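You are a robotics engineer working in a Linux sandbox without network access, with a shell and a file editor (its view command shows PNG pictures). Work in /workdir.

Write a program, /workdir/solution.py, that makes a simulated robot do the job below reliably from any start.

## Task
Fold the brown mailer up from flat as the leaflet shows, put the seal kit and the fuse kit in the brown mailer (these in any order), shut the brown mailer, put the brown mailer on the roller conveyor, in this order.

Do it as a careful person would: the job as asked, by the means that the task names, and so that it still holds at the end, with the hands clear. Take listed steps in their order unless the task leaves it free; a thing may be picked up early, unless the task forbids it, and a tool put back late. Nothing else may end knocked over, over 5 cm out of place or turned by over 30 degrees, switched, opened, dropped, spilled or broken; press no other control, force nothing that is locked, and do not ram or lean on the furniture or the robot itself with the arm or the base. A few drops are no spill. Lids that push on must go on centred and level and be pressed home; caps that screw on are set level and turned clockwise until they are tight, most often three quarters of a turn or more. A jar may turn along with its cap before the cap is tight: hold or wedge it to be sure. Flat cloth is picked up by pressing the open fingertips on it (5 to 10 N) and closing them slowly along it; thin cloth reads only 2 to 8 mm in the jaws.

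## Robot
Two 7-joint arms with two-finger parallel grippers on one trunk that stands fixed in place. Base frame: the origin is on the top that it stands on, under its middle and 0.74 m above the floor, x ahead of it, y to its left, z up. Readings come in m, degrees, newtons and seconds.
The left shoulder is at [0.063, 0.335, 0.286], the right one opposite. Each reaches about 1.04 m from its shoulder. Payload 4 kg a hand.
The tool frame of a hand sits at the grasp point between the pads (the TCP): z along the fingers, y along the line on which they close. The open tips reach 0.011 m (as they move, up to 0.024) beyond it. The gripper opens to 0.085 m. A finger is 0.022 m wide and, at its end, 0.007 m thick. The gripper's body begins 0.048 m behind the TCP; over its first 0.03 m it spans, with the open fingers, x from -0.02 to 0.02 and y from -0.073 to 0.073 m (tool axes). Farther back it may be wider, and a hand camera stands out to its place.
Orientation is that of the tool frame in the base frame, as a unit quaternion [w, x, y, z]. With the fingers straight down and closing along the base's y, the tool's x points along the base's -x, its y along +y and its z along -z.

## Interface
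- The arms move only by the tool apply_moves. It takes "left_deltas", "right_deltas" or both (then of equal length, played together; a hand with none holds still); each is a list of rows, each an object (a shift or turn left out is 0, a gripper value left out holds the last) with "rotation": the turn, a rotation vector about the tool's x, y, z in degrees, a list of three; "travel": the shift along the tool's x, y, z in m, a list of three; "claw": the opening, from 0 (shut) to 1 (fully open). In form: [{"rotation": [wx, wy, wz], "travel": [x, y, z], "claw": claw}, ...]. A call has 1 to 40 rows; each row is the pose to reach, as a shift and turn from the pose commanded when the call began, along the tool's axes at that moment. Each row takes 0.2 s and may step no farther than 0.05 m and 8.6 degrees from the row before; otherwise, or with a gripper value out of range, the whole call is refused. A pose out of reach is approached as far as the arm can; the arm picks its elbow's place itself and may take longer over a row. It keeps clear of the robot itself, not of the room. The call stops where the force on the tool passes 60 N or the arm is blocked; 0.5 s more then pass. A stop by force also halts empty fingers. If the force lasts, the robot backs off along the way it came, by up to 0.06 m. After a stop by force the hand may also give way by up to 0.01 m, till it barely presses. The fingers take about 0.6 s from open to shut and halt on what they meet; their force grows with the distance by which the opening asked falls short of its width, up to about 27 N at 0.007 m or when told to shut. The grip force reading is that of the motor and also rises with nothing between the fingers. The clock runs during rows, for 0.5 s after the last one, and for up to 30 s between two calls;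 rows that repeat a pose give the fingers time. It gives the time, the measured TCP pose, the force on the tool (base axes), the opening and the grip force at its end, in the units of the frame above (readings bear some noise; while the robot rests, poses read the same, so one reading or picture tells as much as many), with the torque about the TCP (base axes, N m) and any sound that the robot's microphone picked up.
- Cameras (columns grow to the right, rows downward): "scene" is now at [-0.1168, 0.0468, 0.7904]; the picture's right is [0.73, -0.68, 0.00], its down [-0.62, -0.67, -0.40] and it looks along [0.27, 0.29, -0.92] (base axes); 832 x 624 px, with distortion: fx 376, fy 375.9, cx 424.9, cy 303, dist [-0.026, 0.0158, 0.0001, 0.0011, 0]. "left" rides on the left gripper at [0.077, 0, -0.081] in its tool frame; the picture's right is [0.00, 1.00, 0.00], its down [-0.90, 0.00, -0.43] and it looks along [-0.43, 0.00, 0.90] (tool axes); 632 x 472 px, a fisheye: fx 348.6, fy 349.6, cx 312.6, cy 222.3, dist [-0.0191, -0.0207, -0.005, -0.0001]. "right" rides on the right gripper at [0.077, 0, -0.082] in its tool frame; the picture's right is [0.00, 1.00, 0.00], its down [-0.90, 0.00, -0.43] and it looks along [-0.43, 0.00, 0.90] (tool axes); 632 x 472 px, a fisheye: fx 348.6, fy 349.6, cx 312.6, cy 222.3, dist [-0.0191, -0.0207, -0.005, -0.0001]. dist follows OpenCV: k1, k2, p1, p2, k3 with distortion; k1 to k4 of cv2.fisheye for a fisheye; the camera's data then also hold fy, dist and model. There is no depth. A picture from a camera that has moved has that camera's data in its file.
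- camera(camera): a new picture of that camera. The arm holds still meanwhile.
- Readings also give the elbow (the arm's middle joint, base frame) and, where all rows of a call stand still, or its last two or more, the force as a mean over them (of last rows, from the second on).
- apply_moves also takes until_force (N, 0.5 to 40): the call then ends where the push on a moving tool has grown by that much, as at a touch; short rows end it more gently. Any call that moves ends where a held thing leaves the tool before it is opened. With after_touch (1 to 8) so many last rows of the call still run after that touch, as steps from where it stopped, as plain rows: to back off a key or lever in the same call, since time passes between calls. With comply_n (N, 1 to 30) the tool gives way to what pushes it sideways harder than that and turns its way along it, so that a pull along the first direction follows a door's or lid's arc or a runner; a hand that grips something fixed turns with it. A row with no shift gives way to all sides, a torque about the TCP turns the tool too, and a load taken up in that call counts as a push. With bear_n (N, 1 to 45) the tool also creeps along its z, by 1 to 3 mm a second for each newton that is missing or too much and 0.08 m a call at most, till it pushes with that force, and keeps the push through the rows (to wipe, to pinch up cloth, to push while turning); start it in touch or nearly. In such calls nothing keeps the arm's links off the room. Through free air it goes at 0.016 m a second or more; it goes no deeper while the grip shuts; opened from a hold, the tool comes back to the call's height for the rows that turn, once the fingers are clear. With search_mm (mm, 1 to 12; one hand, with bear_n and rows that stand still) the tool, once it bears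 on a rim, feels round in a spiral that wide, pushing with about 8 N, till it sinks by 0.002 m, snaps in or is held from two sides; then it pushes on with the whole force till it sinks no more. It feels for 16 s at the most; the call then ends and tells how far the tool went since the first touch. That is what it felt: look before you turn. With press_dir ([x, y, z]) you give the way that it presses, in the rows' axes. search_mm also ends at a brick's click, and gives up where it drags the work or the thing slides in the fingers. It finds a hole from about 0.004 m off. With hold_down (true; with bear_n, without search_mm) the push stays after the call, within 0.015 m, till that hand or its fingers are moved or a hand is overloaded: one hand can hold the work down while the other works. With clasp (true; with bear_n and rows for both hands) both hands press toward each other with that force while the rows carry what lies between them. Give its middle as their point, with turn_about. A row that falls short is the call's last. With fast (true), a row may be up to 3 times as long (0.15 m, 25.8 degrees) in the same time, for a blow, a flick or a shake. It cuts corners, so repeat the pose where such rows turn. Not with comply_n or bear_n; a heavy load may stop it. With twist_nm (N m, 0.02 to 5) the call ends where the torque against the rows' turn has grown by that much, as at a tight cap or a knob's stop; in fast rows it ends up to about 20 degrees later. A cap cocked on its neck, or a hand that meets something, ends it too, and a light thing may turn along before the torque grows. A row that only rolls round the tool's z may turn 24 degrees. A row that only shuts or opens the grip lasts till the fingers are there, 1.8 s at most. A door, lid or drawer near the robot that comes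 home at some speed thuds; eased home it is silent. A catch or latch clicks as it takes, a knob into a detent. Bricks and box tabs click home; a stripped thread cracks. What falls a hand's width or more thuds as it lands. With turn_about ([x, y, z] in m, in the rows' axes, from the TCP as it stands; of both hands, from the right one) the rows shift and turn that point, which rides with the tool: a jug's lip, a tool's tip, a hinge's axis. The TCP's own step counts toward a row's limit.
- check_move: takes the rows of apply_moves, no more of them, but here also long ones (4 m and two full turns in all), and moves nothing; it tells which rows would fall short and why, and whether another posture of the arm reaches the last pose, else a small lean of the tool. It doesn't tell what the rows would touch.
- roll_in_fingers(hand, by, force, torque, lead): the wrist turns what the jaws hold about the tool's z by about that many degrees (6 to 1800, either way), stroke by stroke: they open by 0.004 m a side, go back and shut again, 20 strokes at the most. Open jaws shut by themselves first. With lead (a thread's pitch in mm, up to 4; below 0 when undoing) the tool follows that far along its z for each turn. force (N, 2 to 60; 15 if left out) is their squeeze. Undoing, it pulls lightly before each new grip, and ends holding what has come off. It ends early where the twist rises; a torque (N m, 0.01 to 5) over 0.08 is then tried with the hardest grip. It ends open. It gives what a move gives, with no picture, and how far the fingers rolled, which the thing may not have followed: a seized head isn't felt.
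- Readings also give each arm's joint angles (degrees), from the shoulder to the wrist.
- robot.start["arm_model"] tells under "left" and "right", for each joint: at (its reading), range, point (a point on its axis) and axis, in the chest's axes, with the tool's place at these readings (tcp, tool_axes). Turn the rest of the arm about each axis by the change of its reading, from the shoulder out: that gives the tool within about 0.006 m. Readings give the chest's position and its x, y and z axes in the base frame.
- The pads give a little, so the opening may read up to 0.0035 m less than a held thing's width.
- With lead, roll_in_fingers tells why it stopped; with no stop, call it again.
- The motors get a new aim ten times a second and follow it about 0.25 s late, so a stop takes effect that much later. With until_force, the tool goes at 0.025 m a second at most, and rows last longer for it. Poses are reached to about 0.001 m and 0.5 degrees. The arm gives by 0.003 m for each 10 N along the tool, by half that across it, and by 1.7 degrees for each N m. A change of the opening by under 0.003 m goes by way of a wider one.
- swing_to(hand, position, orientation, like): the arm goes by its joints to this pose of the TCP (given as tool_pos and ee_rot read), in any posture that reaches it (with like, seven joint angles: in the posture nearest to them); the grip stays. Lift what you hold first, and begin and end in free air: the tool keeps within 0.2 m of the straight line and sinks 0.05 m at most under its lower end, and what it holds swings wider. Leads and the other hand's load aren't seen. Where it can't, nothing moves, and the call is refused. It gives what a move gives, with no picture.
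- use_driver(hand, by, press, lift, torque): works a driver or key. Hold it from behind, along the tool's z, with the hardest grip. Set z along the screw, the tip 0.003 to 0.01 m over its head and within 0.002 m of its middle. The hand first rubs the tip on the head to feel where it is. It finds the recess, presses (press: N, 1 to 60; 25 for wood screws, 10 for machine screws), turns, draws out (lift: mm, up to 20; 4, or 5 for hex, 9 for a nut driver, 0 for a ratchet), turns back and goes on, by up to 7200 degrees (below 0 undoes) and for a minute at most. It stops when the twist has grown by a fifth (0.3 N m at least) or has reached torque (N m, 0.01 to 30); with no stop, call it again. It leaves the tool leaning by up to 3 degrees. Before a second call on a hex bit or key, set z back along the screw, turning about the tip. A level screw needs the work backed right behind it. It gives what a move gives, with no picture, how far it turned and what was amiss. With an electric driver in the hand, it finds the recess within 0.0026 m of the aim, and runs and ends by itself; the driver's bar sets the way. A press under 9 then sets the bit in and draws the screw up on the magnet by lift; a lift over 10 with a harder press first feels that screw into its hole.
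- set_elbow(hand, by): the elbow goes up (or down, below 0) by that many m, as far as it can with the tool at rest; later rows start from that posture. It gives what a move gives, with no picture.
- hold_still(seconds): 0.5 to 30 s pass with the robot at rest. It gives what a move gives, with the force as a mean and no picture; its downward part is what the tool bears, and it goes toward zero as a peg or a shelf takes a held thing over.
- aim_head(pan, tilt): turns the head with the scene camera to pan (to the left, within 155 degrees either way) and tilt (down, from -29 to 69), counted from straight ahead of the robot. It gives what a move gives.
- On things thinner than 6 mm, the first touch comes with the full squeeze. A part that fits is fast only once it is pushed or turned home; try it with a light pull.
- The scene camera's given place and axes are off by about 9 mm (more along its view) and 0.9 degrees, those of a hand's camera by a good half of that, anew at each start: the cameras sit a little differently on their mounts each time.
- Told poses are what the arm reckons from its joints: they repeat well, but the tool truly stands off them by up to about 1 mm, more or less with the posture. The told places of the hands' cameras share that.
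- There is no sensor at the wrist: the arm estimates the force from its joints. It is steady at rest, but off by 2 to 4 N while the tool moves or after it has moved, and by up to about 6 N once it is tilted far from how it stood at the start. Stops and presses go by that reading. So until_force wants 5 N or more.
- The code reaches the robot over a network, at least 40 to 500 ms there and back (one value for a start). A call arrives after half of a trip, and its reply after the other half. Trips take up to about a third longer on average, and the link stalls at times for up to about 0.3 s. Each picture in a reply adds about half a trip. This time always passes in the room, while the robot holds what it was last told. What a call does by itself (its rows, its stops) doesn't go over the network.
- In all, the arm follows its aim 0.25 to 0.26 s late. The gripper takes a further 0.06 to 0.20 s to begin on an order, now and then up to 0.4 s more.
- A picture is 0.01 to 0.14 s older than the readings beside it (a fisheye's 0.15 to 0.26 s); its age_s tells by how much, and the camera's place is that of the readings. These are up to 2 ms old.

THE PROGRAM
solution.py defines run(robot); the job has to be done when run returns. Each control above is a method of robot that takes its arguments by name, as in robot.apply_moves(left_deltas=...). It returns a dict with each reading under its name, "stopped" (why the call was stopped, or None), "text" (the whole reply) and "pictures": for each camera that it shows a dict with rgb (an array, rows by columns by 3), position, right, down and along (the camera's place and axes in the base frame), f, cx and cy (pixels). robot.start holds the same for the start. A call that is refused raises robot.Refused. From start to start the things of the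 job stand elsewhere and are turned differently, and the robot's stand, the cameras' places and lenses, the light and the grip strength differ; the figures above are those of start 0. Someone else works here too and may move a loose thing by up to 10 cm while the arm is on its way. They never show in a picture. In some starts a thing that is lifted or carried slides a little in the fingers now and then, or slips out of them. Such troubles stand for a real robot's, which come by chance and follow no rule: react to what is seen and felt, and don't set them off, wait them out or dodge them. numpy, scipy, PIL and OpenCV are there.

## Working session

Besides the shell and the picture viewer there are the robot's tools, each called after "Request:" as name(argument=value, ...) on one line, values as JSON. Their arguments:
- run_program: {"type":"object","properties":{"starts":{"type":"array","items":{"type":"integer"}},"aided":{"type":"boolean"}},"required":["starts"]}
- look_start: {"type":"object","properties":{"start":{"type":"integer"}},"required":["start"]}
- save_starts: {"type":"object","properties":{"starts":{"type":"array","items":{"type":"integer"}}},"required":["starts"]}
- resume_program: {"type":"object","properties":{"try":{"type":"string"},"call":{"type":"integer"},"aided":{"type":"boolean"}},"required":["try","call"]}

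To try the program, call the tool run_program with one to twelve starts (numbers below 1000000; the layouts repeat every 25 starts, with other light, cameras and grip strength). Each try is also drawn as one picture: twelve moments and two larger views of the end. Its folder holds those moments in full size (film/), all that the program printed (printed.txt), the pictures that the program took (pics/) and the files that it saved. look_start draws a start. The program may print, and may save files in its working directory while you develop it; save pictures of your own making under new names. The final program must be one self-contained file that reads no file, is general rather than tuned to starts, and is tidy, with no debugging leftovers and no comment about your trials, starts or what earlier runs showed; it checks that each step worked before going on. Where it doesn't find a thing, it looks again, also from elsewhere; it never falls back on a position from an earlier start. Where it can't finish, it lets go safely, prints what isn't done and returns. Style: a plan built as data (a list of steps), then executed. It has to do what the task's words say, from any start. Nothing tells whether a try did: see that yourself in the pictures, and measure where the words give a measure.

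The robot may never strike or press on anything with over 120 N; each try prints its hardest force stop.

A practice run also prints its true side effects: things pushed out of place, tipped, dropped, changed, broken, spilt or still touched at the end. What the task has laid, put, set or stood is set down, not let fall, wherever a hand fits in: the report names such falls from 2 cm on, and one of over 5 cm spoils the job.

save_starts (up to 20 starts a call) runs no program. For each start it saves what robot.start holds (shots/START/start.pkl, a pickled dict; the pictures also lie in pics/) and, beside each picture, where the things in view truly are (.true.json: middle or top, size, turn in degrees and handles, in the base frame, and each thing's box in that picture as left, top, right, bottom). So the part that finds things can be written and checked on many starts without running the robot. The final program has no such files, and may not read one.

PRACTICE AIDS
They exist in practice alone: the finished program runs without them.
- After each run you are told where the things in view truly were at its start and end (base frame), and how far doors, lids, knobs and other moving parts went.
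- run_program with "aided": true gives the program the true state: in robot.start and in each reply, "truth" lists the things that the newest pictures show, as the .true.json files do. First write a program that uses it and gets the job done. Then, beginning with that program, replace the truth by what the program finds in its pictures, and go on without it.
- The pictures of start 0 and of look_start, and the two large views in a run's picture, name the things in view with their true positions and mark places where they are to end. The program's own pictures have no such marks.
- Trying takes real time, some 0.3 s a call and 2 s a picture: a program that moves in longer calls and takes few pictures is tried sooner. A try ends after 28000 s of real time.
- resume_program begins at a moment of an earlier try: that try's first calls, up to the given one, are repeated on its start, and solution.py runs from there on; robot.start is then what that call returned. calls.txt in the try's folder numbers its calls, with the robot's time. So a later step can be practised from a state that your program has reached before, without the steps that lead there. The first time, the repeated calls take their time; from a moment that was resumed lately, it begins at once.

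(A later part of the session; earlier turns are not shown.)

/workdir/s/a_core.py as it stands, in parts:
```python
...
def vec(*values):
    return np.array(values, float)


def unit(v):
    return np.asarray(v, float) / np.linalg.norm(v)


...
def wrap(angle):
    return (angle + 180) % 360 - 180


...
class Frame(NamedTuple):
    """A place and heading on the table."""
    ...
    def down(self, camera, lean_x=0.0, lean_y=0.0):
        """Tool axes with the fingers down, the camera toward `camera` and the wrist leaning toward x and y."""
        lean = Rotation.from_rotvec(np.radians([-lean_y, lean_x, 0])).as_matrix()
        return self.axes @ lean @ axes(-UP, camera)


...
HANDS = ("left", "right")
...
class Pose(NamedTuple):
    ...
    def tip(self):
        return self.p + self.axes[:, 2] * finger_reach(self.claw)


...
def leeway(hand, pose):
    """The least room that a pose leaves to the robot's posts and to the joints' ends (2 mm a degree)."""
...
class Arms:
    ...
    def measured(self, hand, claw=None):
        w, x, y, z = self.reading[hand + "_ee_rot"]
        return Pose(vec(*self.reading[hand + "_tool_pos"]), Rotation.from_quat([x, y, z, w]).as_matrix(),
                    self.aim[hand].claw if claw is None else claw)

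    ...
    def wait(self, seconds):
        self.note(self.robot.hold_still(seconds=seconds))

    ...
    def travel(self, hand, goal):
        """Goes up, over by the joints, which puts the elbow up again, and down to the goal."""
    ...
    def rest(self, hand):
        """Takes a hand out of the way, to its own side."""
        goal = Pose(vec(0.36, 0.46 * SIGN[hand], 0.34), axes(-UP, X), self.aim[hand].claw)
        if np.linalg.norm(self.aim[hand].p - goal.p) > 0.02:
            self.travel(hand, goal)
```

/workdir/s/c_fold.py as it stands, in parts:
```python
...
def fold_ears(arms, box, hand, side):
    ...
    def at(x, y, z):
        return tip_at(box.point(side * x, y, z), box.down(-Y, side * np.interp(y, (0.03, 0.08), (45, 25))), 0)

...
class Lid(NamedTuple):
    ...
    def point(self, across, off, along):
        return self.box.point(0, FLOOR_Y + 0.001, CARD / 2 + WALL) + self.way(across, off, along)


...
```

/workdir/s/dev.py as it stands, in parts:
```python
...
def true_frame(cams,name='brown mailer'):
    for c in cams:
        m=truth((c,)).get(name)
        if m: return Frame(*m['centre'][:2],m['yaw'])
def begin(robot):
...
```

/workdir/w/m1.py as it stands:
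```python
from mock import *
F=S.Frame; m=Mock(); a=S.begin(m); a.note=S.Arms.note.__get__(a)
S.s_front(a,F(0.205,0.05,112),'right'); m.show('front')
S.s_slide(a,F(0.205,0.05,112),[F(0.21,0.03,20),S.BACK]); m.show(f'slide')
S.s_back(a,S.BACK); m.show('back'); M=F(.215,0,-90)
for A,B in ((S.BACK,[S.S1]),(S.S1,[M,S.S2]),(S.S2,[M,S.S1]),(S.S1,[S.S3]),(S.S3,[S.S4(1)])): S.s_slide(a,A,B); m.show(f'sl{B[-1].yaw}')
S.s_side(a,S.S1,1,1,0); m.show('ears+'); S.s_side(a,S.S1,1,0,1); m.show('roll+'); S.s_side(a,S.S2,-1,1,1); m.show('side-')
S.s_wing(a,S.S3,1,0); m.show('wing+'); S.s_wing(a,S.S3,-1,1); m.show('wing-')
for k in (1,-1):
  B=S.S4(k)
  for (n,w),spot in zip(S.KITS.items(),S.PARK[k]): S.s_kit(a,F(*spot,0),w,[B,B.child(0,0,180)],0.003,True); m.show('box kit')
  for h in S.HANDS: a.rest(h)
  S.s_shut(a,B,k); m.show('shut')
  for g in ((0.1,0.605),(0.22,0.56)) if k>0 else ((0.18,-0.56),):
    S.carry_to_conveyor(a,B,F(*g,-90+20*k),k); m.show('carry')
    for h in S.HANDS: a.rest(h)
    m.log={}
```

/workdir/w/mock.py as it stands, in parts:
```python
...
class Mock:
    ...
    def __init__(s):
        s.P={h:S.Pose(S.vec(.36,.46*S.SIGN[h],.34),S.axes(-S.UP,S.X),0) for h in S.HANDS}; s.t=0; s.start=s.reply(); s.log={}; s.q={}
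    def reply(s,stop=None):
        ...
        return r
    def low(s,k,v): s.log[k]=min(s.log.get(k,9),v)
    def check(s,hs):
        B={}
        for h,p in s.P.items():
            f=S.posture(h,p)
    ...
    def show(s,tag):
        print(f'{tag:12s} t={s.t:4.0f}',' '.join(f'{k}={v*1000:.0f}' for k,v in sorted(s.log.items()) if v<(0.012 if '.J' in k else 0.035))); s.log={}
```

View /workdir/shots/22/pics/000_scene.png

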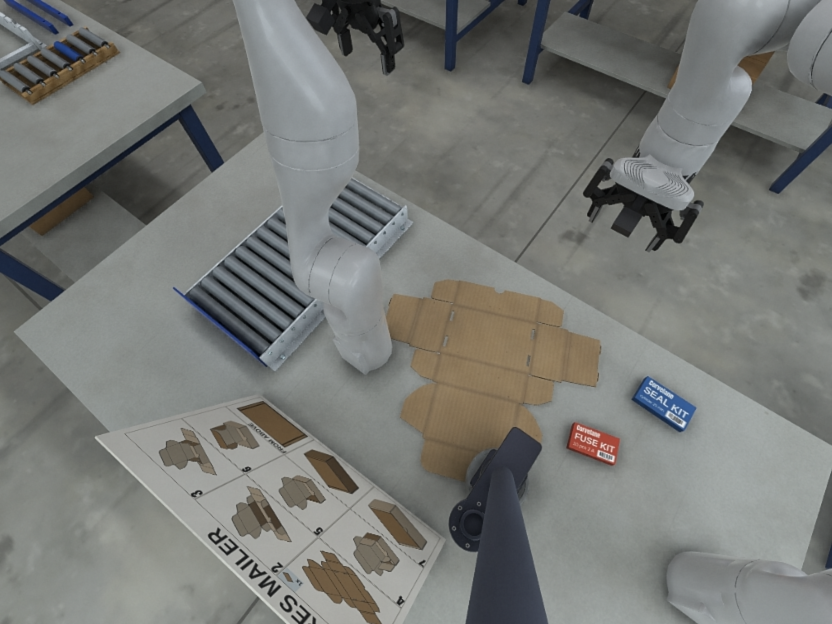

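View /workdir/w/leaf.png

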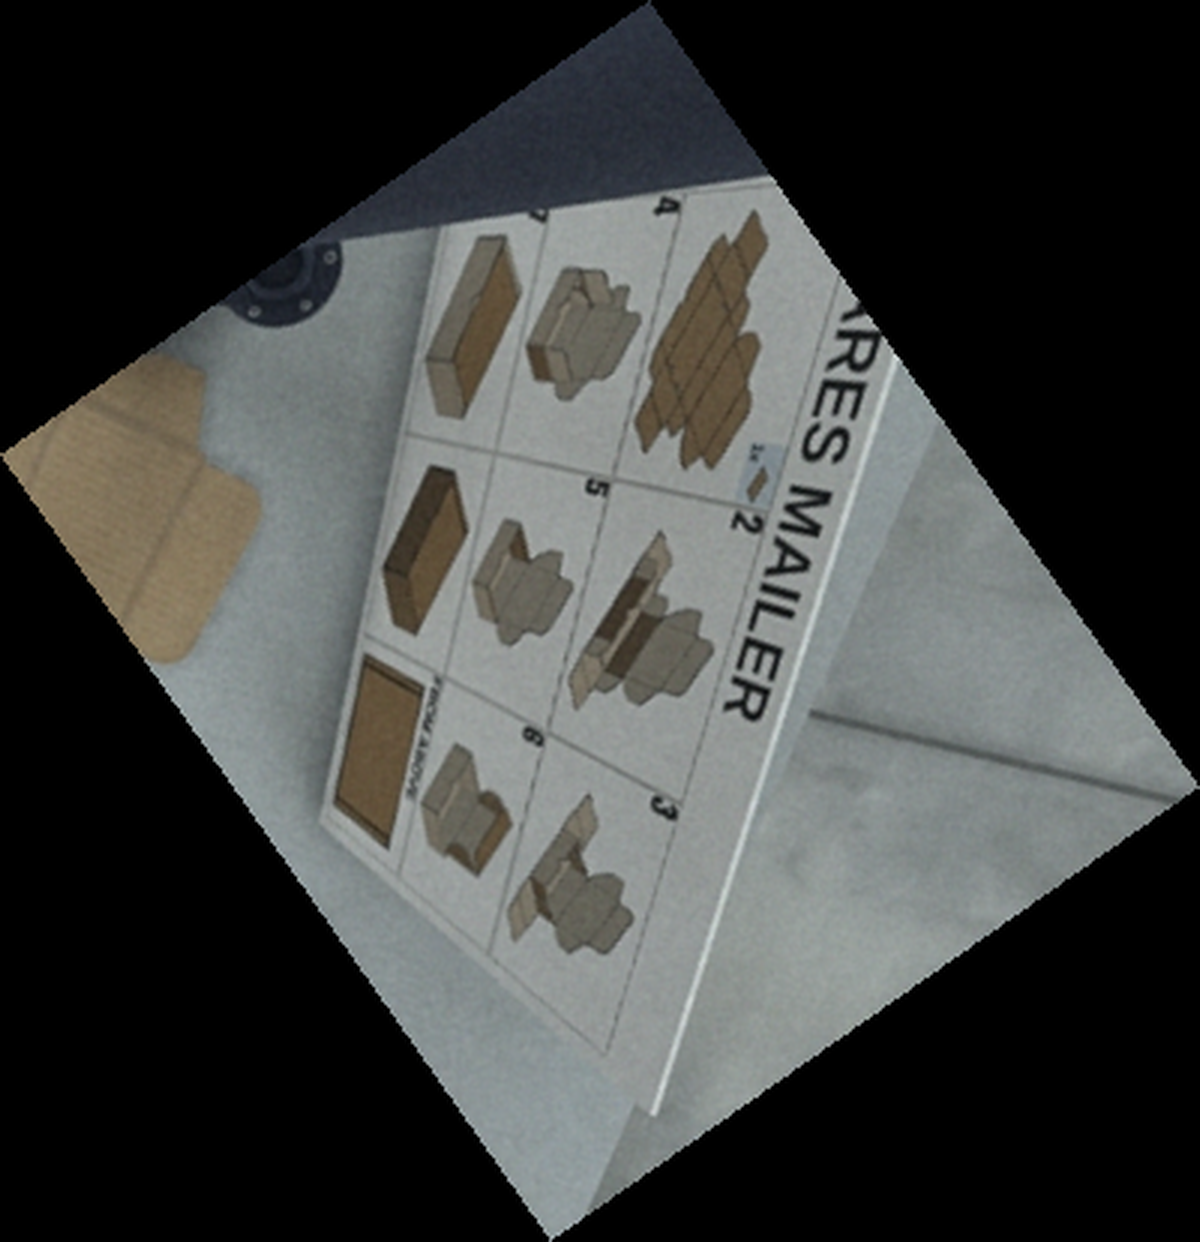

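```bash
cd /workdir/w; python3 - <<'E'
import re
s=open('mock.py').read()
s=s.replace("    def low(s,k,v): s.log[k]=min(s.log.get(k,9),v)","""    def low(s,k,v):
        if v<s.log.get(k,9):
            s.log[k]=v; import traceback
            h='left' if k[0]=='l' else 'right'; s.where[k]=([f'{f.name}:{f.lineno}' for f in traceback.extract_stack() if 'solution' in f.filename and f.name not in('play','move')][-2:],s.P[h].tip.round(3))""")
s=s.replace("s.log={}; s.q={}","s.log={}; s.q={}; s.where={}")
s=s.replace("else 0.035))); s.log={}","else 0.035)))\n        for k,v in sorted(s.log.items()):\n            if v<0: print('      ',k,*s.where[k])\n        s.log={}")
open('mock.py','w').write(s)
E
python3 m1.py 2>&1 | grep -v -e grip -e put: 
```

```text
front        t=  61 arms=6 l.post=-5 r.J6=11 r.leaf=-3
       l.post ['press_down:347', 'feel:269'] [0.181 0.04  0.018]
       r.leaf ['get_under:380', 'feel:269'] [0.329 0.101 0.001]
slide        t=  86 
back         t= 162 arms=26 l.leaf=27 r.J4=7 r.post=28
sl-55        t= 178 
sl-125       t= 196 l.post=25
sl-55        t= 214 l.post=25
sl-90        t= 230 l.post=30
sl-60        t= 246 l.post=30
ears+        t= 300 l.J4=5 r.J4=3 r.leaf=-23
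       r.leaf ['s_side:781', 'fold_ears:448'] [ 0.365 -0.066  0.02 ]
roll+        t= 376 arms=14 l.J4=5 r.J4=2 r.JUMP=-1000 r.leaf=-14
       r.JUMP ['raise_side:458', 'get_under:386'] [ 0.329 -0.186  0.007]
       r.leaf ['get_under:380', 'feel:269'] [ 0.335 -0.195  0.001]
side-        t= 480 arms=14 l.J4=3 l.leaf=-20 r.J4=5
       l.leaf ['s_side:781', 'fold_ears:448'] [0.356 0.053 0.014]
wing+        t= 537 l.J4=4 r.leaf=-6
       r.leaf ['s_wing:786', 'crease_wing:576'] [ 0.297 -0.136  0.086]
wing-        t= 617 l.J4=3 r.J4=4
box kit      t= 638 arms=24 l.post=28
box kit      t= 661 arms=34 l.post=26
shut         t= 715 arms=20 l.J7=-5 l.JUMP=-1000 r.J4=5
       l.J7 ['s_shut:803', 'shut_lid:624'] [0.247 0.001 0.136]
       l.JUMP ['s_shut:803', 'shut_lid:624'] [0.247 0.001 0.136]
carry        t= 754 l.J4=-2 l.J7=10 l.post=21 r.J4=10 r.J7=-4
       l.J4 ['carry_to_conveyor:716'] [0.14  0.064 0.034]
       r.J7 ['carry_to_conveyor:718'] [ 0.246 -0.119  0.029]
carry        t= 801 l.J4=-2 l.post=21 r.J4=10 r.J7=-4
       l.J4 ['carry_to_conveyor:716'] [0.14  0.064 0.034]
       r.J7 ['carry_to_conveyor:718'] [ 0.246 -0.119  0.029]
box kit      t= 833 arms=34 r.J7=7 r.post=27
box kit      t= 856 arms=29 r.J7=7 r.post=27
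shut         t= 910 arms=20 l.J4=5 r.J7=-5 r.JUMP=-1000
       r.J7 ['s_shut:803', 'shut_lid:624'] [ 0.247 -0.001  0.136]
       r.JUMP ['s_shut:803', 'shut_lid:624'] [ 0.247 -0.001  0.136]
carry        t= 947 l.J4=10 l.J7=-4 r.J4=-2 r.post=21
       l.J7 ['carry_to_conveyor:718'] [0.246 0.119 0.029]
       r.J4 ['carry_to_conveyor:716'] [ 0.14  -0.064  0.034]
```

```bash
cd /workdir; w/mk
```

```text
(no output)
```

Request:
run_program(starts=[22], aided=true)

```text
start 22: the program crashed; ended at 539 s after 197 calls; force stops 1, the hardest at 60 N; side effects: mailer is still touched; picture: runs/029_start22/film.png
truly, at the start (base frame, m): brown mailer middle [0.217, 0.152, 0.002], turned 112.0 degrees; seal kit middle [0.292, -0.174, 0.009], turned -92.0 degrees; brown mailer inside top [0.214, 0.15, 0.003], turned 112.0 degrees; fuse kit middle [0.153, -0.103, 0.009], turned -75.0 degrees; roller conveyor top [0.135, 0.575, 0.05], turned 90.0 degrees; brown mailer left front ear middle [0.334, 0.081, 0.002], turned to -0.0 degrees (shut 90.0, open 0.0); brown mailer left wall top middle [0.273, 0.012, 0.002], turned to 0.0 degrees (shut 90.0, open 0.0); brown mailer left inner wall middle [0.285, -0.018, 0.002], turned to 0.0 degrees (shut 90.0, open 0.0); brown mailer left outer wall middle [0.261, 0.042, 0.002], turned to -0.0 degrees (shut 90.0, open 0.0); brown mailer front wall middle [0.295, 0.183, 0.002], turned to 0.0 degrees (shut 90.0, open 0.0); first dispatch roller middle [0.337, 0.575, 0.038], turned to 0.0 degrees (shut 0.0, open 360.0); second dispatch roller middle [0.306, 0.575, 0.038], turned to 0.0 degrees (shut 0.0, open 360.0); third dispatch roller middle [0.275, 0.575, 0.038], turned to 0.0 degrees (shut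 0.0, open 360.0); brown mailer left back ear middle [0.181, 0.02, 0.002], turned to 0.0 degrees (shut 90.0, open 0.0); fourth dispatch roller middle [0.244, 0.575, 0.038], turned to 0.0 degrees (shut 0.0, open 360.0); fifth dispatch roller middle [0.213, 0.575, 0.038], turned to 0.0 degrees (shut 0.0, open 360.0)
truly, at the end (base frame, m): brown mailer middle [0.197, -0.001, 0.002], turned -128.0 degrees; seal kit middle [0.165, -0.261, 0.009], turned 1.0 degrees; brown mailer inside top [0.2, -0.003, 0.003], turned -128.0 degrees; fuse kit middle [0.174, -0.344, 0.009], turned 0.0 degrees; roller conveyor top [0.135, 0.575, 0.05], turned 90.0 degrees; brown mailer left back ear middle [0.307, 0.051, 0.03], turned to 4.4 degrees (shut 90.0, open 0.0); brown mailer left wall top middle [0.29, 0.118, 0.002], turned to 0.0 degrees (shut 90.0, open 0.0); brown mailer left inner wall middle [0.31, 0.144, 0.003], turned to 0.0 degrees (shut 90.0, open 0.0); brown mailer left outer wall middle [0.27, 0.092, 0.002], turned to 0.6 degrees (shut 90.0, open 0.0); brown mailer right front ear middle [0.113, -0.053, 0.031], turned to 69.6 degrees (shut 90.0, open 0.0); brown mailer back wall middle [0.242, -0.035, 0.031], turned to 84.8 degrees (shut 90.0, open 0.0); brown mailer front wall middle [0.153, 0.034, 0.031], turned to 85.7 degrees (shut 90.0, open 0.0); brown mailer right outer wall middle [0.125, -0.094, 0.002], turned to 0.7 degrees (shut 90.0, open 0.0); brown mailer right back ear middle [0.191, -0.126, 0.028], turned to -41.5 degrees (shut 90.0, open 0.0); brown mailer left front ear middle [0.225, 0.087, 0.031], turned to 86.5 degrees (shut 90.0, open 0.0); brown mailer left lid wing middle [0.339, 0.013, 0.09], turned to -15.7 degrees (shut 90.0, open 0.0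)
truly, parts that move: brown mailer left front ear turns from 90 (shut) to 0 (open) degrees: -0 at the start, -77.5 to 153 on the way, 86.5 at the end; brown mailer left wall top turns from 90 (shut) to 0 (open) degrees: 0 at the start, 0 to 0 on the way, 0 at the end; brown mailer left inner wall turns from 90 (shut) to 0 (open) degrees: 0 at the start, 0 to 0 on the way, 0 at the end; brown mailer left outer wall turns from 90 (shut) to 0 (open) degrees: -0 at the start, -0 to 0.6 on the way, 0.6 at the end; brown mailer front wall turns from 90 (shut) to 0 (open) degrees: 0 at the start, 0 to 152.5 on the way, 85.7 at the end; first dispatch roller turns from 0 (shut) to 360 (open) degrees: 0 at the start, 0 to 0 on the way, 0 at the end; second dispatch roller turns from 0 (shut) to 360 (open) degrees: 0 at the start, 0 to 0 on the way, 0 at the end; third dispatch roller turns from 0 (shut) to 360 (open) degrees: 0 at the start, 0 to 0 on the way, 0 at the end
grip (Grip(hand='left', camera=1, lean=0, shift=0), Frame(x=0.165, y=-0.262, yaw=0)) 0.025
put: above -0.0002 [ 3.1 -0.6  1.9]
grip (Grip(hand='left', camera=1, lean=15, shift=0), Frame(x=0.175, y=-0.345, yaw=0)) 0.022
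put: above 0.0004 [ 2.9 -0.9  1.3]
drag Frame(x=0.217, y=0.152, yaw=112.0)
drag Frame(x=0.206, y=0.062, yaw=109.0)
drag Frame(x=0.206, y=0.051, yaw=108.0)
front t=198 |r e=[0 0 0] F=[0 0 0] w=0.0468 | [0.205, 0.05, 0.002] 108.0 F=91 LFe=-26 RFe=-26 
slid t=245 |l e=[1 0 0] F=[1 0 1] w=0.0339 | [0.198, 0.01, 0.002] -42.0 F=89 LFe=-37 
back t=334 |l e=[-1  0  0] F=[1 2 1] w=0.0 | [0.197, 0.01, 0.002] -42.0 B=91 LBe=-41 lid=-41 RBe=-41 
slid t=369 |l e=[ 0 -1  1] F=[2 1 0] w=0.0339 | [0.2, -0.006, 0.002] -55.0 B=86 
ears t=438 |r e=[0 1 1] F=[ 0 -2 -1] w=0.0 | [0.203, -0.001, 0.002] -49.0 B=89 F=84 lid=-46 RFe=69 
slid t=481 |l e=[0 1 0] F=[0 0 0] w=0.0339 | [0.2, 0.005, 0.002] -125.0 B=86 F=88 lid=-44 Rw=-15 
Traceback (most recent call last):
  File "solution.py", line 821, in run
    s_slide(arms,look(),[Frame(0.215,0,-90),S2]); s_side(arms,S2,-1,1,1)
                                                  ~~~~~~^^^^^^^^^^^^^^^^
  File "solution.py", line 781, in s_side
    if ears: fold_ears(arms,box,hand,side); DEBUG('ears',hand)
             ~~~~~~~~~^^^^^^^^^^^^^^^^^^^^
  File "solution.py", line 449, in fold_ears
    arms.move(hand, *[pushing(wall, a) for a in np.linspace(-20, 155, 22)], pause=15)
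    ~~~~~~~~~^^^^^^^^^^^^^^^^^^^^^^^^^^^^^^^^^^^^^^^^^^^^^^^^^^^^^^^^^^^^^^^^^^^^^^^^
  File "solution.py", line 263, in move
    expect("left the tool" in stopped, f"the {hand} hand was stopped: {stopped}")
    ~~~~~~^^^^^^^^^^^^^^^^^^^^^^^^^^^^^^^^^^^^^^^^^^^^^^^^^^^^^^^^^^^^^^^^^^^^^^^
  File "solution.py", line 21, in expect
    raise Trouble(complaint)
<run_path>.Trouble: the left hand was stopped: stopped in row 8 (right hand): the force on the tool passed its limit at 60 N (the readings are from after the stop); the commanded pose is now the measured one
```

```bash
cd /workdir; cat runs/029*/printed.txt | head -30; sed -n 130,200p runs/029*/calls.txt | cut -c1-170
```

```text
grip (Grip(hand='left', camera=1, lean=0, shift=0), Frame(x=0.165, y=-0.262, yaw=0)) 0.025
put: above -0.0002 [ 3.1 -0.6  1.9]
grip (Grip(hand='left', camera=1, lean=15, shift=0), Frame(x=0.175, y=-0.345, yaw=0)) 0.022
put: above 0.0004 [ 2.9 -0.9  1.3]
drag Frame(x=0.217, y=0.152, yaw=112.0)
drag Frame(x=0.206, y=0.062, yaw=109.0)
drag Frame(x=0.206, y=0.051, yaw=108.0)
front t=198 |r e=[0 0 0] F=[0 0 0] w=0.0468 | [0.205, 0.05, 0.002] 108.0 F=91 LFe=-26 RFe=-26 
slid t=245 |l e=[1 0 0] F=[1 0 1] w=0.0339 | [0.198, 0.01, 0.002] -42.0 F=89 LFe=-37 
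back t=334 |l e=[-1  0  0] F=[1 2 1] w=0.0 | [0.197, 0.01, 0.002] -42.0 B=91 LBe=-41 lid=-41 RBe=-41 
slid t=369 |l e=[ 0 -1  1] F=[2 1 0] w=0.0339 | [0.2, -0.006, 0.002] -55.0 B=86 
ears t=438 |r e=[0 1 1] F=[ 0 -2 -1] w=0.0 | [0.203, -0.001, 0.002] -49.0 B=89 F=84 lid=-46 RFe=69 
slid t=481 |l e=[0 1 0] F=[0 0 0] w=0.0339 | [0.2, 0.005, 0.002] -125.0 B=86 F=88 lid=-44 Rw=-15 
Traceback (most recent call last):
  File "solution.py", line 821, in run
    s_slide(arms,look(),[Frame(0.215,0,-90),S2]); s_side(arms,S2,-1,1,1)
                                                  ~~~~~~^^^^^^^^^^^^^^^^
  File "solution.py", line 781, in s_side
    if ears: fold_ears(arms,box,hand,side); DEBUG('ears',hand)
             ~~~~~~~~~^^^^^^^^^^^^^^^^^^^^
  File "solution.py", line 449, in fold_ears
    arms.move(hand, *[pushing(wall, a) for a in np.linspace(-20, 155, 22)], pause=15)
    ~~~~~~~~~^^^^^^^^^^^^^^^^^^^^^^^^^^^^^^^^^^^^^^^^^^^^^^^^^^^^^^^^^^^^^^^^^^^^^^^^
  File "solution.py", line 263, in move
    expect("left the tool" in stopped, f"the {hand} hand was stopped: {stopped}")
    ~~~~~~^^^^^^^^^^^^^^^^^^^^^^^^^^^^^^^^^^^^^^^^^^^^^^^^^^^^^^^^^^^^^^^^^^^^^^^
130 352.4 s apply_moves
131 352.5 s camera
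132 353.9 s apply_moves
133 359.1 s swing_to
134 360.9 s apply_moves
135 362.1 s apply_moves
136 363.8 s apply_moves
137 366.8 s apply_moves
138 368.2 s apply_moves
139 369.4 s apply_moves
140 369.5 s camera
141 371.1 s apply_moves
142 376.0 s swing_to
143 376.9 s apply_moves
144 378.1 s apply_moves
145 385.8 s swing_to
146 387.6 s apply_moves
147 388.4 s apply_moves
148 395.9 s apply_moves
149 397.8 s apply_moves
150 399.4 s apply_moves
151 400.9 s apply_moves
152 409.4 s swing_to
153 411.3 s apply_moves
154 413.3 s apply_moves
155 421.3 s apply_moves
156 423.9 s apply_moves
157 425.9 s apply_moves
158 433.9 s apply_moves
159 436.4 s apply_moves
160 437.6 s apply_moves
161 437.7 s camera
162 439.3 s apply_moves
163 448.1 s swing_to
164 449.1 s apply_moves
165 450.1 s apply_moves
166 451.8 s apply_moves
167 453.2 s apply_moves
168 460.9 s swing_to
169 461.9 s apply_moves
170 462.0 s camera
171 463.7 s apply_moves
172 468.6 s swing_to
173 470.3 s apply_moves
174 471.5 s apply_moves
175 473.3 s apply_moves
176 478.7 s apply_moves
177 480.3 s apply_moves
178 481.4 s apply_moves
179 481.5 s camera
180 483.2 s apply_moves
181 487.7 s swing_to
182 488.7 s apply_moves
183 489.5 s apply_moves
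184 497.2 s swing_to
185 499.0 s apply_moves
186 499.9 s apply_moves
187 507.7 s apply_moves
188 509.7 s apply_moves
189 511.2 s apply_moves
190 512.4 s apply_moves
191 520.8 s swing_to
192 522.6 s apply_moves
193 524.6 s apply_moves
194 532.6 s apply_moves
195 535.2 s apply_moves
196 537.2 s apply_moves
197 539.3 s apply_moves
```

View /workdir/runs/029_start22/film.png

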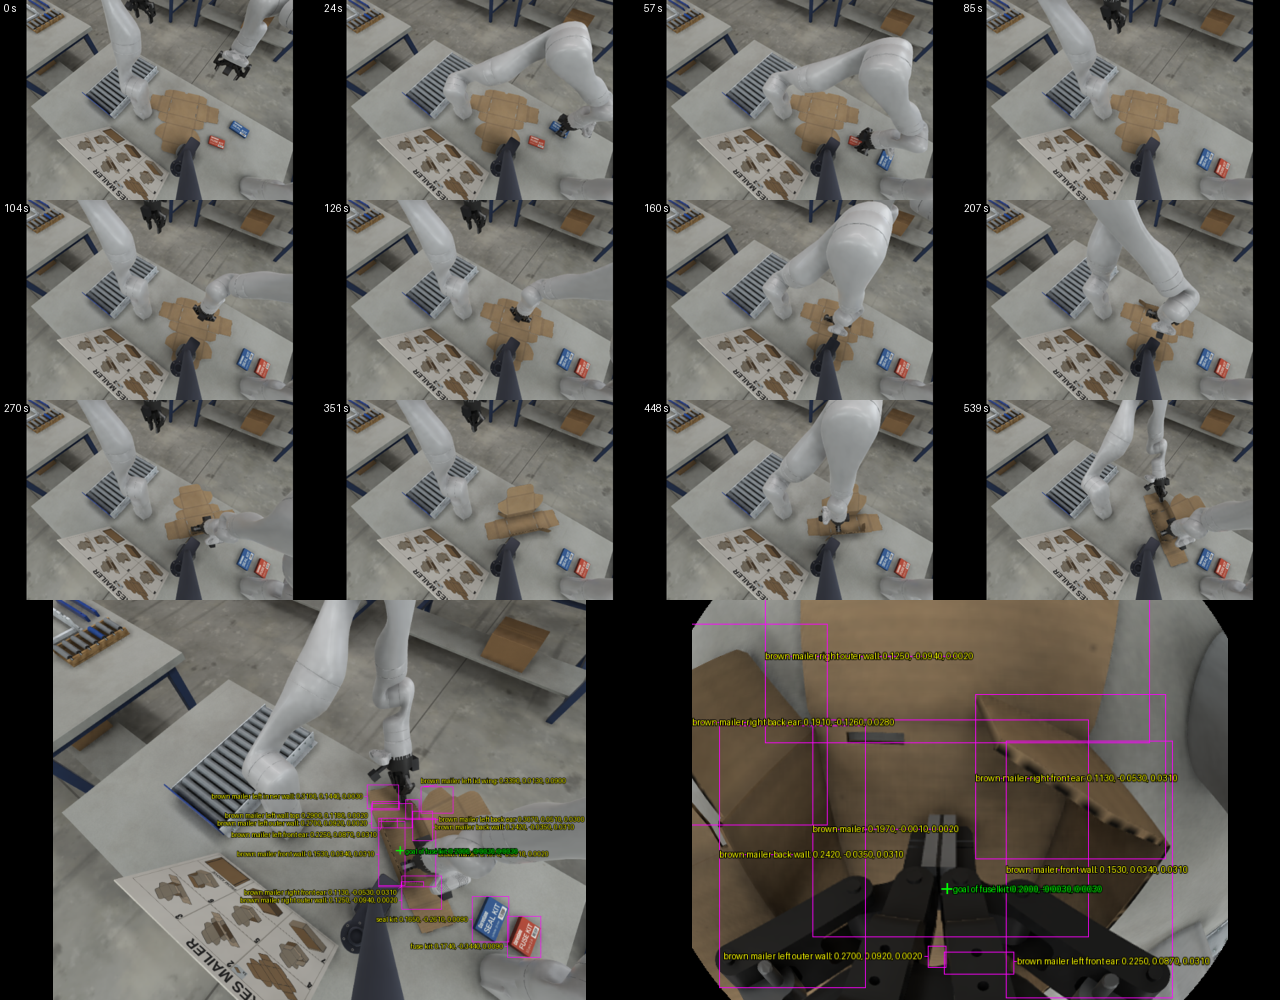

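```bash
cd /workdir; cat w/ph.py | sed -n 1,118p | cut -c1-260; cat runs/022*/printed.txt | cut -c1-220 | tail -30
```

```text
X,Y=V(1,0,0),V(0,1,0)
STILL=(None,None,None)
def aim(F,cam,lean=(0,0)):
    """fingers down, camera toward cam, top leaning by (toward x, toward y) degrees of frame F"""
    R=axes(-UP,cam); a=np.hypot(*lean)
    return F.R@(rot(V(-lean[1],lean[0],0),a)@R if a else R)
def hold(b,h,F,x,y,R,claw,N=30,high=0.15):
    travel(b,h,tip(F.p(x,y,0.08),R,claw),high); b.go(h,tip(F.p(x,y,0.012),R,claw))
    b.go(h,tip(F.p(x,y,-0.01),R,claw),until_force=6,step=0.002)
    b.go(h,*[STILL]*5,bear_n=N,hold_down=True,press_dir=(R.T@-UP).tolist()); b.say('hold',h)
def unhold(b,h,up=0.1):
    b.go(h,(b.cmd[h][0]+0.015*UP,None,None),STILL); b.sync(h); b.go(h,(b.cmd[h][0]+up*UP,None,None))
def polar(a,r): return r*np.cos(np.radians(a)),r*np.sin(np.radians(a))
def ledge(b,h,G,L,c=0.55,high=0.15):
    """G: frame at the hinge, panel along -y, L long. Ends with the edge on finger B, 10 mm up."""
    R0=aim(G,-Y); A=np.sign(R0[:,1]@G.d(1,0,0)); half=0.0425*c+0.0035
    R=rot(UP,6)@R0
    P=lambda y,z,R: finger(G.p(half,y,z),R,c,-0.011,A)
    travel(b,h,P(-L-0.008,0.08,R),high); b.go(h,P(-L-0.008,0.006,R)); b.fine(h)
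    b.go(h,P(-L-0.008,-0.003,R),until_force=5,step=0.002)
    z=max(b.pose(h)[0][2]-reach(c),-0.001)+0.0005
    b.go(h,P(-L-0.008,z,R),STILL,P(-L+0.003,z,R),step=0.003)
    roll=rot(G.d(0,-1,0),9); y=-L+0.0035
    b.go(h,P(y,z+0.0095,roll@R),P(y,z+0.0095,roll@R0),finger(G.p(-half,y,z+0.001),rot(UP,-6)@roll@R0,c,-0.011,-A),step=0.002,turn=2); b.say('ledge',h)
    return R0,A,half
def front_wall(b,F,H,h):
    hold(b,H,F,0,0.025,aim(F,Y,(0,11)),1)
    G=Frame(F.p(0,-0.054,0),F.yaw); L=0.0585; c=0.55
    R0,A,half=ledge(b,h,G,L,c)
    way=[]
    for a in (20,30,40,50,60,70):
        t=min(1,(a-10)/30); R=rot(G.d(1,0,0),min(22,(a-10)*0.6))@rot(UP,-6*(1-t))@rot(G.d(0,-1,0),9*(1-t))@R0
        y,z=polar(a,L-0.003*(1-t)); way.append(finger(G.p(-half,-y,z+0.0015)+R[:,2]*0.009,R,c,-0.011,-A))
    b.go(h,*way,step=0.004,turn=3); pass
    def P(a,r=0.047):
        y,z=polar(a,r); dz,dy=polar(a,0.0015); return finger(G.p(0,-y-dy,0.0015+z-dz),R,c,-0.011,0)
    b.go(h,*[P(a) for a in np.linspace(80,157,12)]); b.wait(15); b.say('over',h); truth(b,(h,))
    b.go(h,*[P(a) for a in np.linspace(150,70,8)]); truth(b,(h,))
    b.go(h,(b.cmd[h][0]+0.08*UP,None,None)); unhold(b,H)
def carry(b,h,F,T,cam=1,lean=2):
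    """pinch the front wall and slide the blank from frame F to T"""
    P=lambda F,z,c: tip(F.p(0.03,-0.054-z*np.tan(np.radians(lean)),z),aim(F,cam*X,(0,-lean)),c)
    travel(b,h,P(F,0.09,0.45),0.15); b.go(h,P(F,0.03,0.45)); b.go(h,P(F,0.03,0),STILL,STILL); b.say('pinch',h)
    b.go(h,*[P(Frame(F.c+(T.c-F.c)*t,F.yaw+(T.yaw-F.yaw)*t),0.03,0) for t in np.linspace(0,1,30)]); b.say('slid',h)
    b.go(h,P(T,0.03,0.45),STILL,STILL); b.go(h,P(T,0.1,0.45))
def chain(lengths,angles):
    a=np.cumsum(angles); return sum(l*V(*polar(t,1)) for l,t in zip(lengths,a)),a[-1]
def back_wall(b,F,H,h,held=False):
    if not held: hold(b,H,F,0,-0.018,aim(F,-Y,(0,-15)),1)
    G=Frame(F.p(0,0.054,0),F.yaw+180); L=0.215; c=0.55
    R0,A,half=ledge(b,h,G,L,c)
    def Q(B,e):
        (y,z),a=chain((0.0585,0.1048,0.052),(B,min(0.42*B,13),min(0.12*B,3))); t=min(1,a/16); lean=min(a*1.2,35)
        R=rot(G.d(1,0,0),lean)@rot(UP,-6*(1-t))@rot(G.d(0,-1,0),9*(1-t))@R0
        u=R[:,2] if a<90-lean else -G.d(0,*(V(*polar(a,1))*V(-1,1)))
        return finger(G.p(-half,-y+0.003*(1-t),z+0.0015)+u*e,R,c,-0.011,-A)
    b.go(h,*[Q(B,0.011+0.0001*B) for B in [4,8,12,16,20,25,30,35,*np.linspace(40,98,9)]],step=0.02,turn=3); b.say('up',h)
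    b.go(h,*[Q(B,0.02) for B in np.linspace(90,20,8)],step=0.03)
    def P(a,r,lean):
        y,z=polar(a,r); dz,dy=polar(a,0.0015); return finger(G.p(0,-y-dy,0.0015+z-dz),rot(G.d(1,0,0),lean)@R0,0,-0.011,0)
    b.go(h,P(20,0.22,43),P(7,0.17,43),P(28,0.046,43),step=0.015); b.say('in',h)
    arc=lambda a0,a1,n:[P(a,0.046,np.interp(a,(60,150),(43,35))) for a in np.linspace(a0,a1,n)]
    b.go(h,*arc(32,166,28)); b.wait(15); b.say('over',h,H); truth(b,(h,))
    b.go(h,*arc(160,55,10)); b.go(h,P(25,0.06,43),P(8,0.17,43)); truth(b,(h,))
    b.go(h,P(15,0.27,35),P(45,0.33,20))
def unhold(b,h,up=0.12):
    z=-b.cmd[h][1][:,2]; p=b.pose(h)[0]
    b.go(h,(p+0.015*UP,None,None),STILL); b.sync(h); b.go(h,(p+0.015*UP+up*z,None,None))
def hold(b,h,F,x,y,R,claw,N=30,high=0.25):
    p=F.p(x,y,0.012)
    travel(b,h,tip(p-R[:,2]*0.1,R,claw),high); b.go(h,tip(p,R,claw))
    b.go(h,tip(F.p(x,y,-0.01),R,claw),until_force=6,step=0.002)
    b.go(h,*[STILL]*5,bear_n=N,hold_down=True,press_dir=(R.T@-UP).tolist()); b.say('hold',h)
def hold_far(b,H,F,s,N=35): hold(b,H,F,-0.04*s,0,aim(F,-s*X,(-10*s,0)),0,N)
def ears(b,F,h,s,top=155):
    R=aim(F,-Y,(45*s,0))
    def P(q,a,r=0.038,z=0.009):
        c,sn=polar(a,1); off=0.0015+0.005*abs(sn)+0.011*abs(c)
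        return tip(F.p(s*(0.085+r*c+off*sn),q*(0.054-r*sn+off*c),z),R,0)
    at=lambda x,y,z: tip(F.p(s*x,y,z),R,0)
    travel(b,h,at(0.19,-0.1,0.1),0.2)
    for q in (-1,1):
        b.go(h,at(0.16,q*0.1,0.02),at(0.113,q*0.1,0.009))
        b.go(h,*[P(q,a) for a in np.linspace(-20,top,22)],*[STILL]*15); b.say('ear',h); truth(b,(h,))
        b.go(h,*[P(q,a) for a in np.linspace(top,70,8)],at(0.16,0,0.02))
    truth(b,(h,)); b.go(h,at(0.19,0,0.1))
def side_up(b,F,h,s):
    G=Frame(F.p(0.088*s,0,0),F.yaw+90*s); L=0.1235; c=0.55
    R0,A,half=ledge(b,h,G,L,c,0.05)
    def Q(a):
        t=min(1,a/20); lean=min(a*0.5,15)
        R=rot(G.d(1,0,0),lean)@rot(UP,-6*(1-t))@rot(G.d(0,-1,0),9*(1-t))@R0
        y,z=polar(a,L-0.003*(1-t)); return finger(G.p(-half,-y,z+0.0015)+R[:,2]*0.012,R,c,-0.011,-A)
    b.go(h,*[Q(a) for a in (8,12,16,20,30,40,50,60,70)],step=0.008,turn=3); pass
    R=rot(G.d(1,0,0),15)@R0
    def P(o,f,d=0.047):
        (y,z),a=chain((0.059,0.0067,d),(o,f/2,f/2)); dz,dy=polar(a,0.0015)
        return finger(G.p(0,-y-dy,0.0015+z-dz),R,c,-0.011,0)
    b.go(h,*[P(*a) for a in ((80,0),(90,0),(93,10),(93,25),(93,45),(93,60,0.04),(93,70,0.03),(93,80,0.022),(93,90,0.018))],STILL,STILL,step=0.005); b.say('fold',h); truth(b,(h,))
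    p=b.cmd[h][0]; b.go(h,(p+F.d(0,0,0.04),None,None),(p+F.d(0.03*s,0,0.06),None,None),(p+F.d(0.09*s,0,0.06),None,None),step=0.01); truth(b,(h,))
def roll_point(o,f,d):
    (y,z),a=chain((0.059,0.0067,d),(o,f/2,f/2)); dz,dy=polar(a,0.0015); return 0.088+y+dy,0.0015+z-dz
def side_in(b,F,h,s):
    def J(x,z,lean,w,out=0.):
        R=aim(F,-Y,(lean*s,0)); A=np.sign(R[:,1]@F.d(-s,0,0))
        return finger(F.p(s*x,0,z),R,w/0.085,0,A,out)
    def P(o,f,d=0.04,lift=0.):
        x,z=roll_point(o,f,d); return J(x+lift,z+lift,15,0.06,np.interp(o+f,(150,180),(0.007,0)))
    travel(b,h,P(45,50,lift=0.03),0.15)
    b.go(h,P(45,50),P(60,60),P(75,70,0.035),P(88,80,0.03),step=0.008); truth(b,(h,))
    b.go(h,*[J(x,z,lean,outer-x) for x,z,lean,outer in ((0.06,0.064,15,0.105),(0.062,0.06,14,0.094),(0.062,0.054,9,0.09),(0.06,0.044,4,0.0895),(0.059,0.034,0,0.0895))],step=0.003); truth(b,(h,))
    b.go(h,J(0.058,0.014,0,0.0315),step=0.003); truth(b,(h,))
    R=aim(F,-Y)
    for z,w in ((0.015,0.024),(0.016,0.016),(0.017,0.008),(0.018,0),(0.020,0),(0.023,0)):
        wm=max(min(w+0.004,b.last[h+'_width']),0.0097)
        b.go(h,(F.p(s*(0.0895-wm/2),0,z+reach(wm/0.085)),R,w/0.085),STILL,STILL,step=0.003); print(z,w,F.R.T@b.force(h),b.last[h+'_width'],b.last[h+'_gripper_force']); b.say('',h); truth(b,(h,))
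    p=F.p(s*0.0847,0,0.023)
    b.go(h,tip(p,R,0.4),STILL,STILL); b.go(h,tip(p+0.1*UP,R,0.4)); truth(b,(h,'scene'))
hold t=175 | l p=[0.2323 0.1081 0.0276] e=[0. 0. 0.] F=[ 0.6  5.  36.1] w=0.0 
ear t=190 | r p=[0.2943 0.0095 0.0264] e=[-0.5 -0.5  0.3] F=[ 1.1 -1.8 -1.3] w=0.0 
   T [0.261, 0.079, 0.002] -45.0 0 B=90 F=86 LBe=-41 LFe=-27 Lo=0 Lt=0 lid=-41 RBe=-41 RFe=153 Ri=-0 Ro=0 Rt=-0
ear t=203 | r p=[0.3306 0.0455 0.0266] e=[-0.4 -0.7  0.5] F=[-0.5 -0.1 -1.5] w=0.0 
   T [0.261, 0.079, 0.002] -45.0 0 B=86 F=86 LBe=-41 LFe=-27 Lo=0 Lt=-0 RBe=152 RFe=87 Ri=-0 Rw=0 Ro=0 Rt=-0
   T [0.261, 0.079, 0.002] -45.0 0 B=85 F=86 LBe=-41 LFe=-27 Lo=0 Lt=-0 lid=-41 RBe=86 RFe=87 Ri=-0 Ro=0 Rt=-0
ledge t=221 | r p=[ 0.418  -0.0837  0.0275] e=[ 4.  -3.6  0.9] F=[ 6.  -7.4  0. ] w=0.046 
fold t=232 | r p=[0.3163 0.0248 0.0854] e=[0.1 0.  1.9] F=[-0.5 -1.1  4.7] w=0.0464 
   T [0.261, 0.079, 0.002] -45.0 0 B=85 F=86 LBe=-41 LFe=-27 Lo=0 Lt=-0 RBe=87 RFe=88 Ri=9 Rw=0 Ro=76 Rt=94
   T [0.261, 0.079, 0.002] -45.0 0 B=85 F=86 LBe=-41 LFe=-27 Lo=0 Lt=-0 lid=-41 RBe=86 RFe=87 Ri=1 Rw=0 Rt=48
   T [0.261, 0.079, 0.002] -45.0 0 B=85 F=86 LBe=-41 LFe=-27 Lo=0 Lt=-0 RBe=88 RFe=89 Ri=5 Rw=0 Ro=84 Rt=76
0.06 0.064 [-0.2121 -0.3536  2.    ] 0.0456 0.4 0
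   T [0.261, 0.079, 0.002] -45.0 0 B=85 F=86 LBe=-41 LFe=-27 Lo=0 Lt=-0 RBe=88 RFe=88 Ri=7 Rw=0 Ro=81 Rt=89
0.068 0.062 [-0.3536 -0.495   1.2   ] 0.0254 1.5 0
   T [0.261, 0.079, 0.002] -45.0 0 B=85 F=86 LBe=-41 LFe=-27 Lo=0 Lt=-0 RBe=89 RFe=89 Ri=6 Rw=0 Ro=87 Rt=88
0.068 0.058 [ 0.1414 -0.4243  2.3   ] 0.0222 2.2 0
   T [0.261, 0.079, 0.002] -45.0 0 B=85 F=86 LBe=-41 LFe=-27 Lo=0 Lt=-0 RBe=90 RFe=90 Ri=6 Rw=0 Ro=90 Rt=93
0.068 0.052 [0.7778 1.3435 2.9   ] 0.0222 1.2 0
   T [0.261, 0.078, 0.002] -45.0 0 B=86 F=86 LBe=-41 LFe=-27 Lo=0 Lt=-0 RBe=90 RFe=90 Ri=17 Rw=0 Ro=90 Rt=96
0.068 0.044 [ 1.6263 -0.495   9.    ] 0.0226 1.6 0
   T [0.261, 0.078, 0.002] -45.0 0 B=86 F=86 LBe=-41 LFe=-27 Lo=0 Lt=-0 RBe=90 RFe=90 Ri=30 Rw=0 Ro=90 Rt=99
0.069 0.034 [1.9799 0.     6.6   ] 0.0215 2.5 0
   T [0.261, 0.078, 0.002] -45.0 0 B=86 F=86 LBe=-41 LFe=-27 Lo=0 Lt=-0 RBe=90 RFe=90 Ri=52 Rw=0 Ro=90 Rt=99
0.071 0.024 [-0.2828  0.4243 12.4   ] 0.0211 5.5 0
   T [0.261, 0.078, 0.002] -45.0 0 B=86 F=86 LBe=-41 LFe=-27 Lo=0 Lt=-0 RBe=90 RFe=90 Ri=60 Rw=0 Ro=90 Rt=98
0.076 0.02 [-0.6364 -1.6263 18.4   ] 0.0199 15.9 0
   T [0.261, 0.078, 0.002] -45.0 0 B=86 F=86 LBe=-41 LFe=-27 Lo=0 Lt=-0 RBe=89 RFe=89 Ri=64 Rw=0 Ro=89 Rt=97
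pinch t=261 | r p=[0.3199 0.023  0.0534] e=[-1.   2.9  9.2] F=[-5.3  1.2 20.6] w=0.0199 
   T [0.261, 0.078, 0.002] -45.0 0 B=86 F=86 LBe=-41 LFe=-27 Lo=0 Lt=-0 RBe=89 RFe=89 Ri=64 Rw=0 Ro=89 Rt=97
   T [0.261, 0.078, 0.002] -45.0 0 B=86 F=86 LBe=-41 LFe=-27 Lo=0 Lt=-0 RBe=86 RFe=87 Ri=35 Rw=0 Ro=52 Rt=58
```

```bash
cd /workdir; python3 - <<'E'
s=open('s/c_fold.py').read()
s=s.replace("box.down(-Y, side * np.interp(y, (0.03, 0.08), (45, 25))), 0)","box.down(-Y, side * 45), 0)")
open('s/c_fold.py','w').write(s)
E
cp s/exp.py w/exp_main.py
cat > w/exp_views.py <<'E'
def viewing(target, yaw, lean, height):
    tool = Frame(0, 0, yaw).down(X, lean)
    sight = tool @ unit(vec(-0.2, 0, 1))
    return Pose(target + sight * height / sight[2] - tool @ vec(0.077, 0, -0.081), tool, 0.0)
def run(robot):
    import pickle
    arms=begin(robot); box=true_frame(('scene',)); out=[]
    out.append(robot.start['pictures']['scene'])
    for hand in HANDS: arms.rest(hand)
    target=box.point(0,0.03,0)
    for hand in HANDS:
        ok=[]
        for yaw in range(0,360,15):
            for lean in (0,10,-10,20,-20):
                p=viewing(target,yaw,lean,0.39)
                if leeway(hand,p)>0.03: ok.append((yaw,p)); break
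        print(hand,[y for y,_ in ok])
        best=max(itertools.combinations(ok,3),key=lambda c:min(abs(wrap(a[0]-b[0])) for a,b in itertools.combinations(c,2)))
        for yaw,p in best:
            arms.travel(hand,p); arms.wait(0.5); r=robot.camera(camera=hand); c=r['pictures'][hand]
            c=dict(c); c['name']=hand; c['tool']=tuple(arms.measured(hand)); c['truth']=r.get('truth'); out.append(c)
        arms.rest(hand)
    r=robot.camera(camera='scene'); c=dict(r['pictures']['scene']); c['truth']=r.get('truth'); out.append(c)
    print(arms.reading['time'],[k for k in c])
    pickle.dump(out,open('views.pkl','wb'))
E
cp w/exp_views.py s/exp.py; w/mk; nproc
```

```text
2
```

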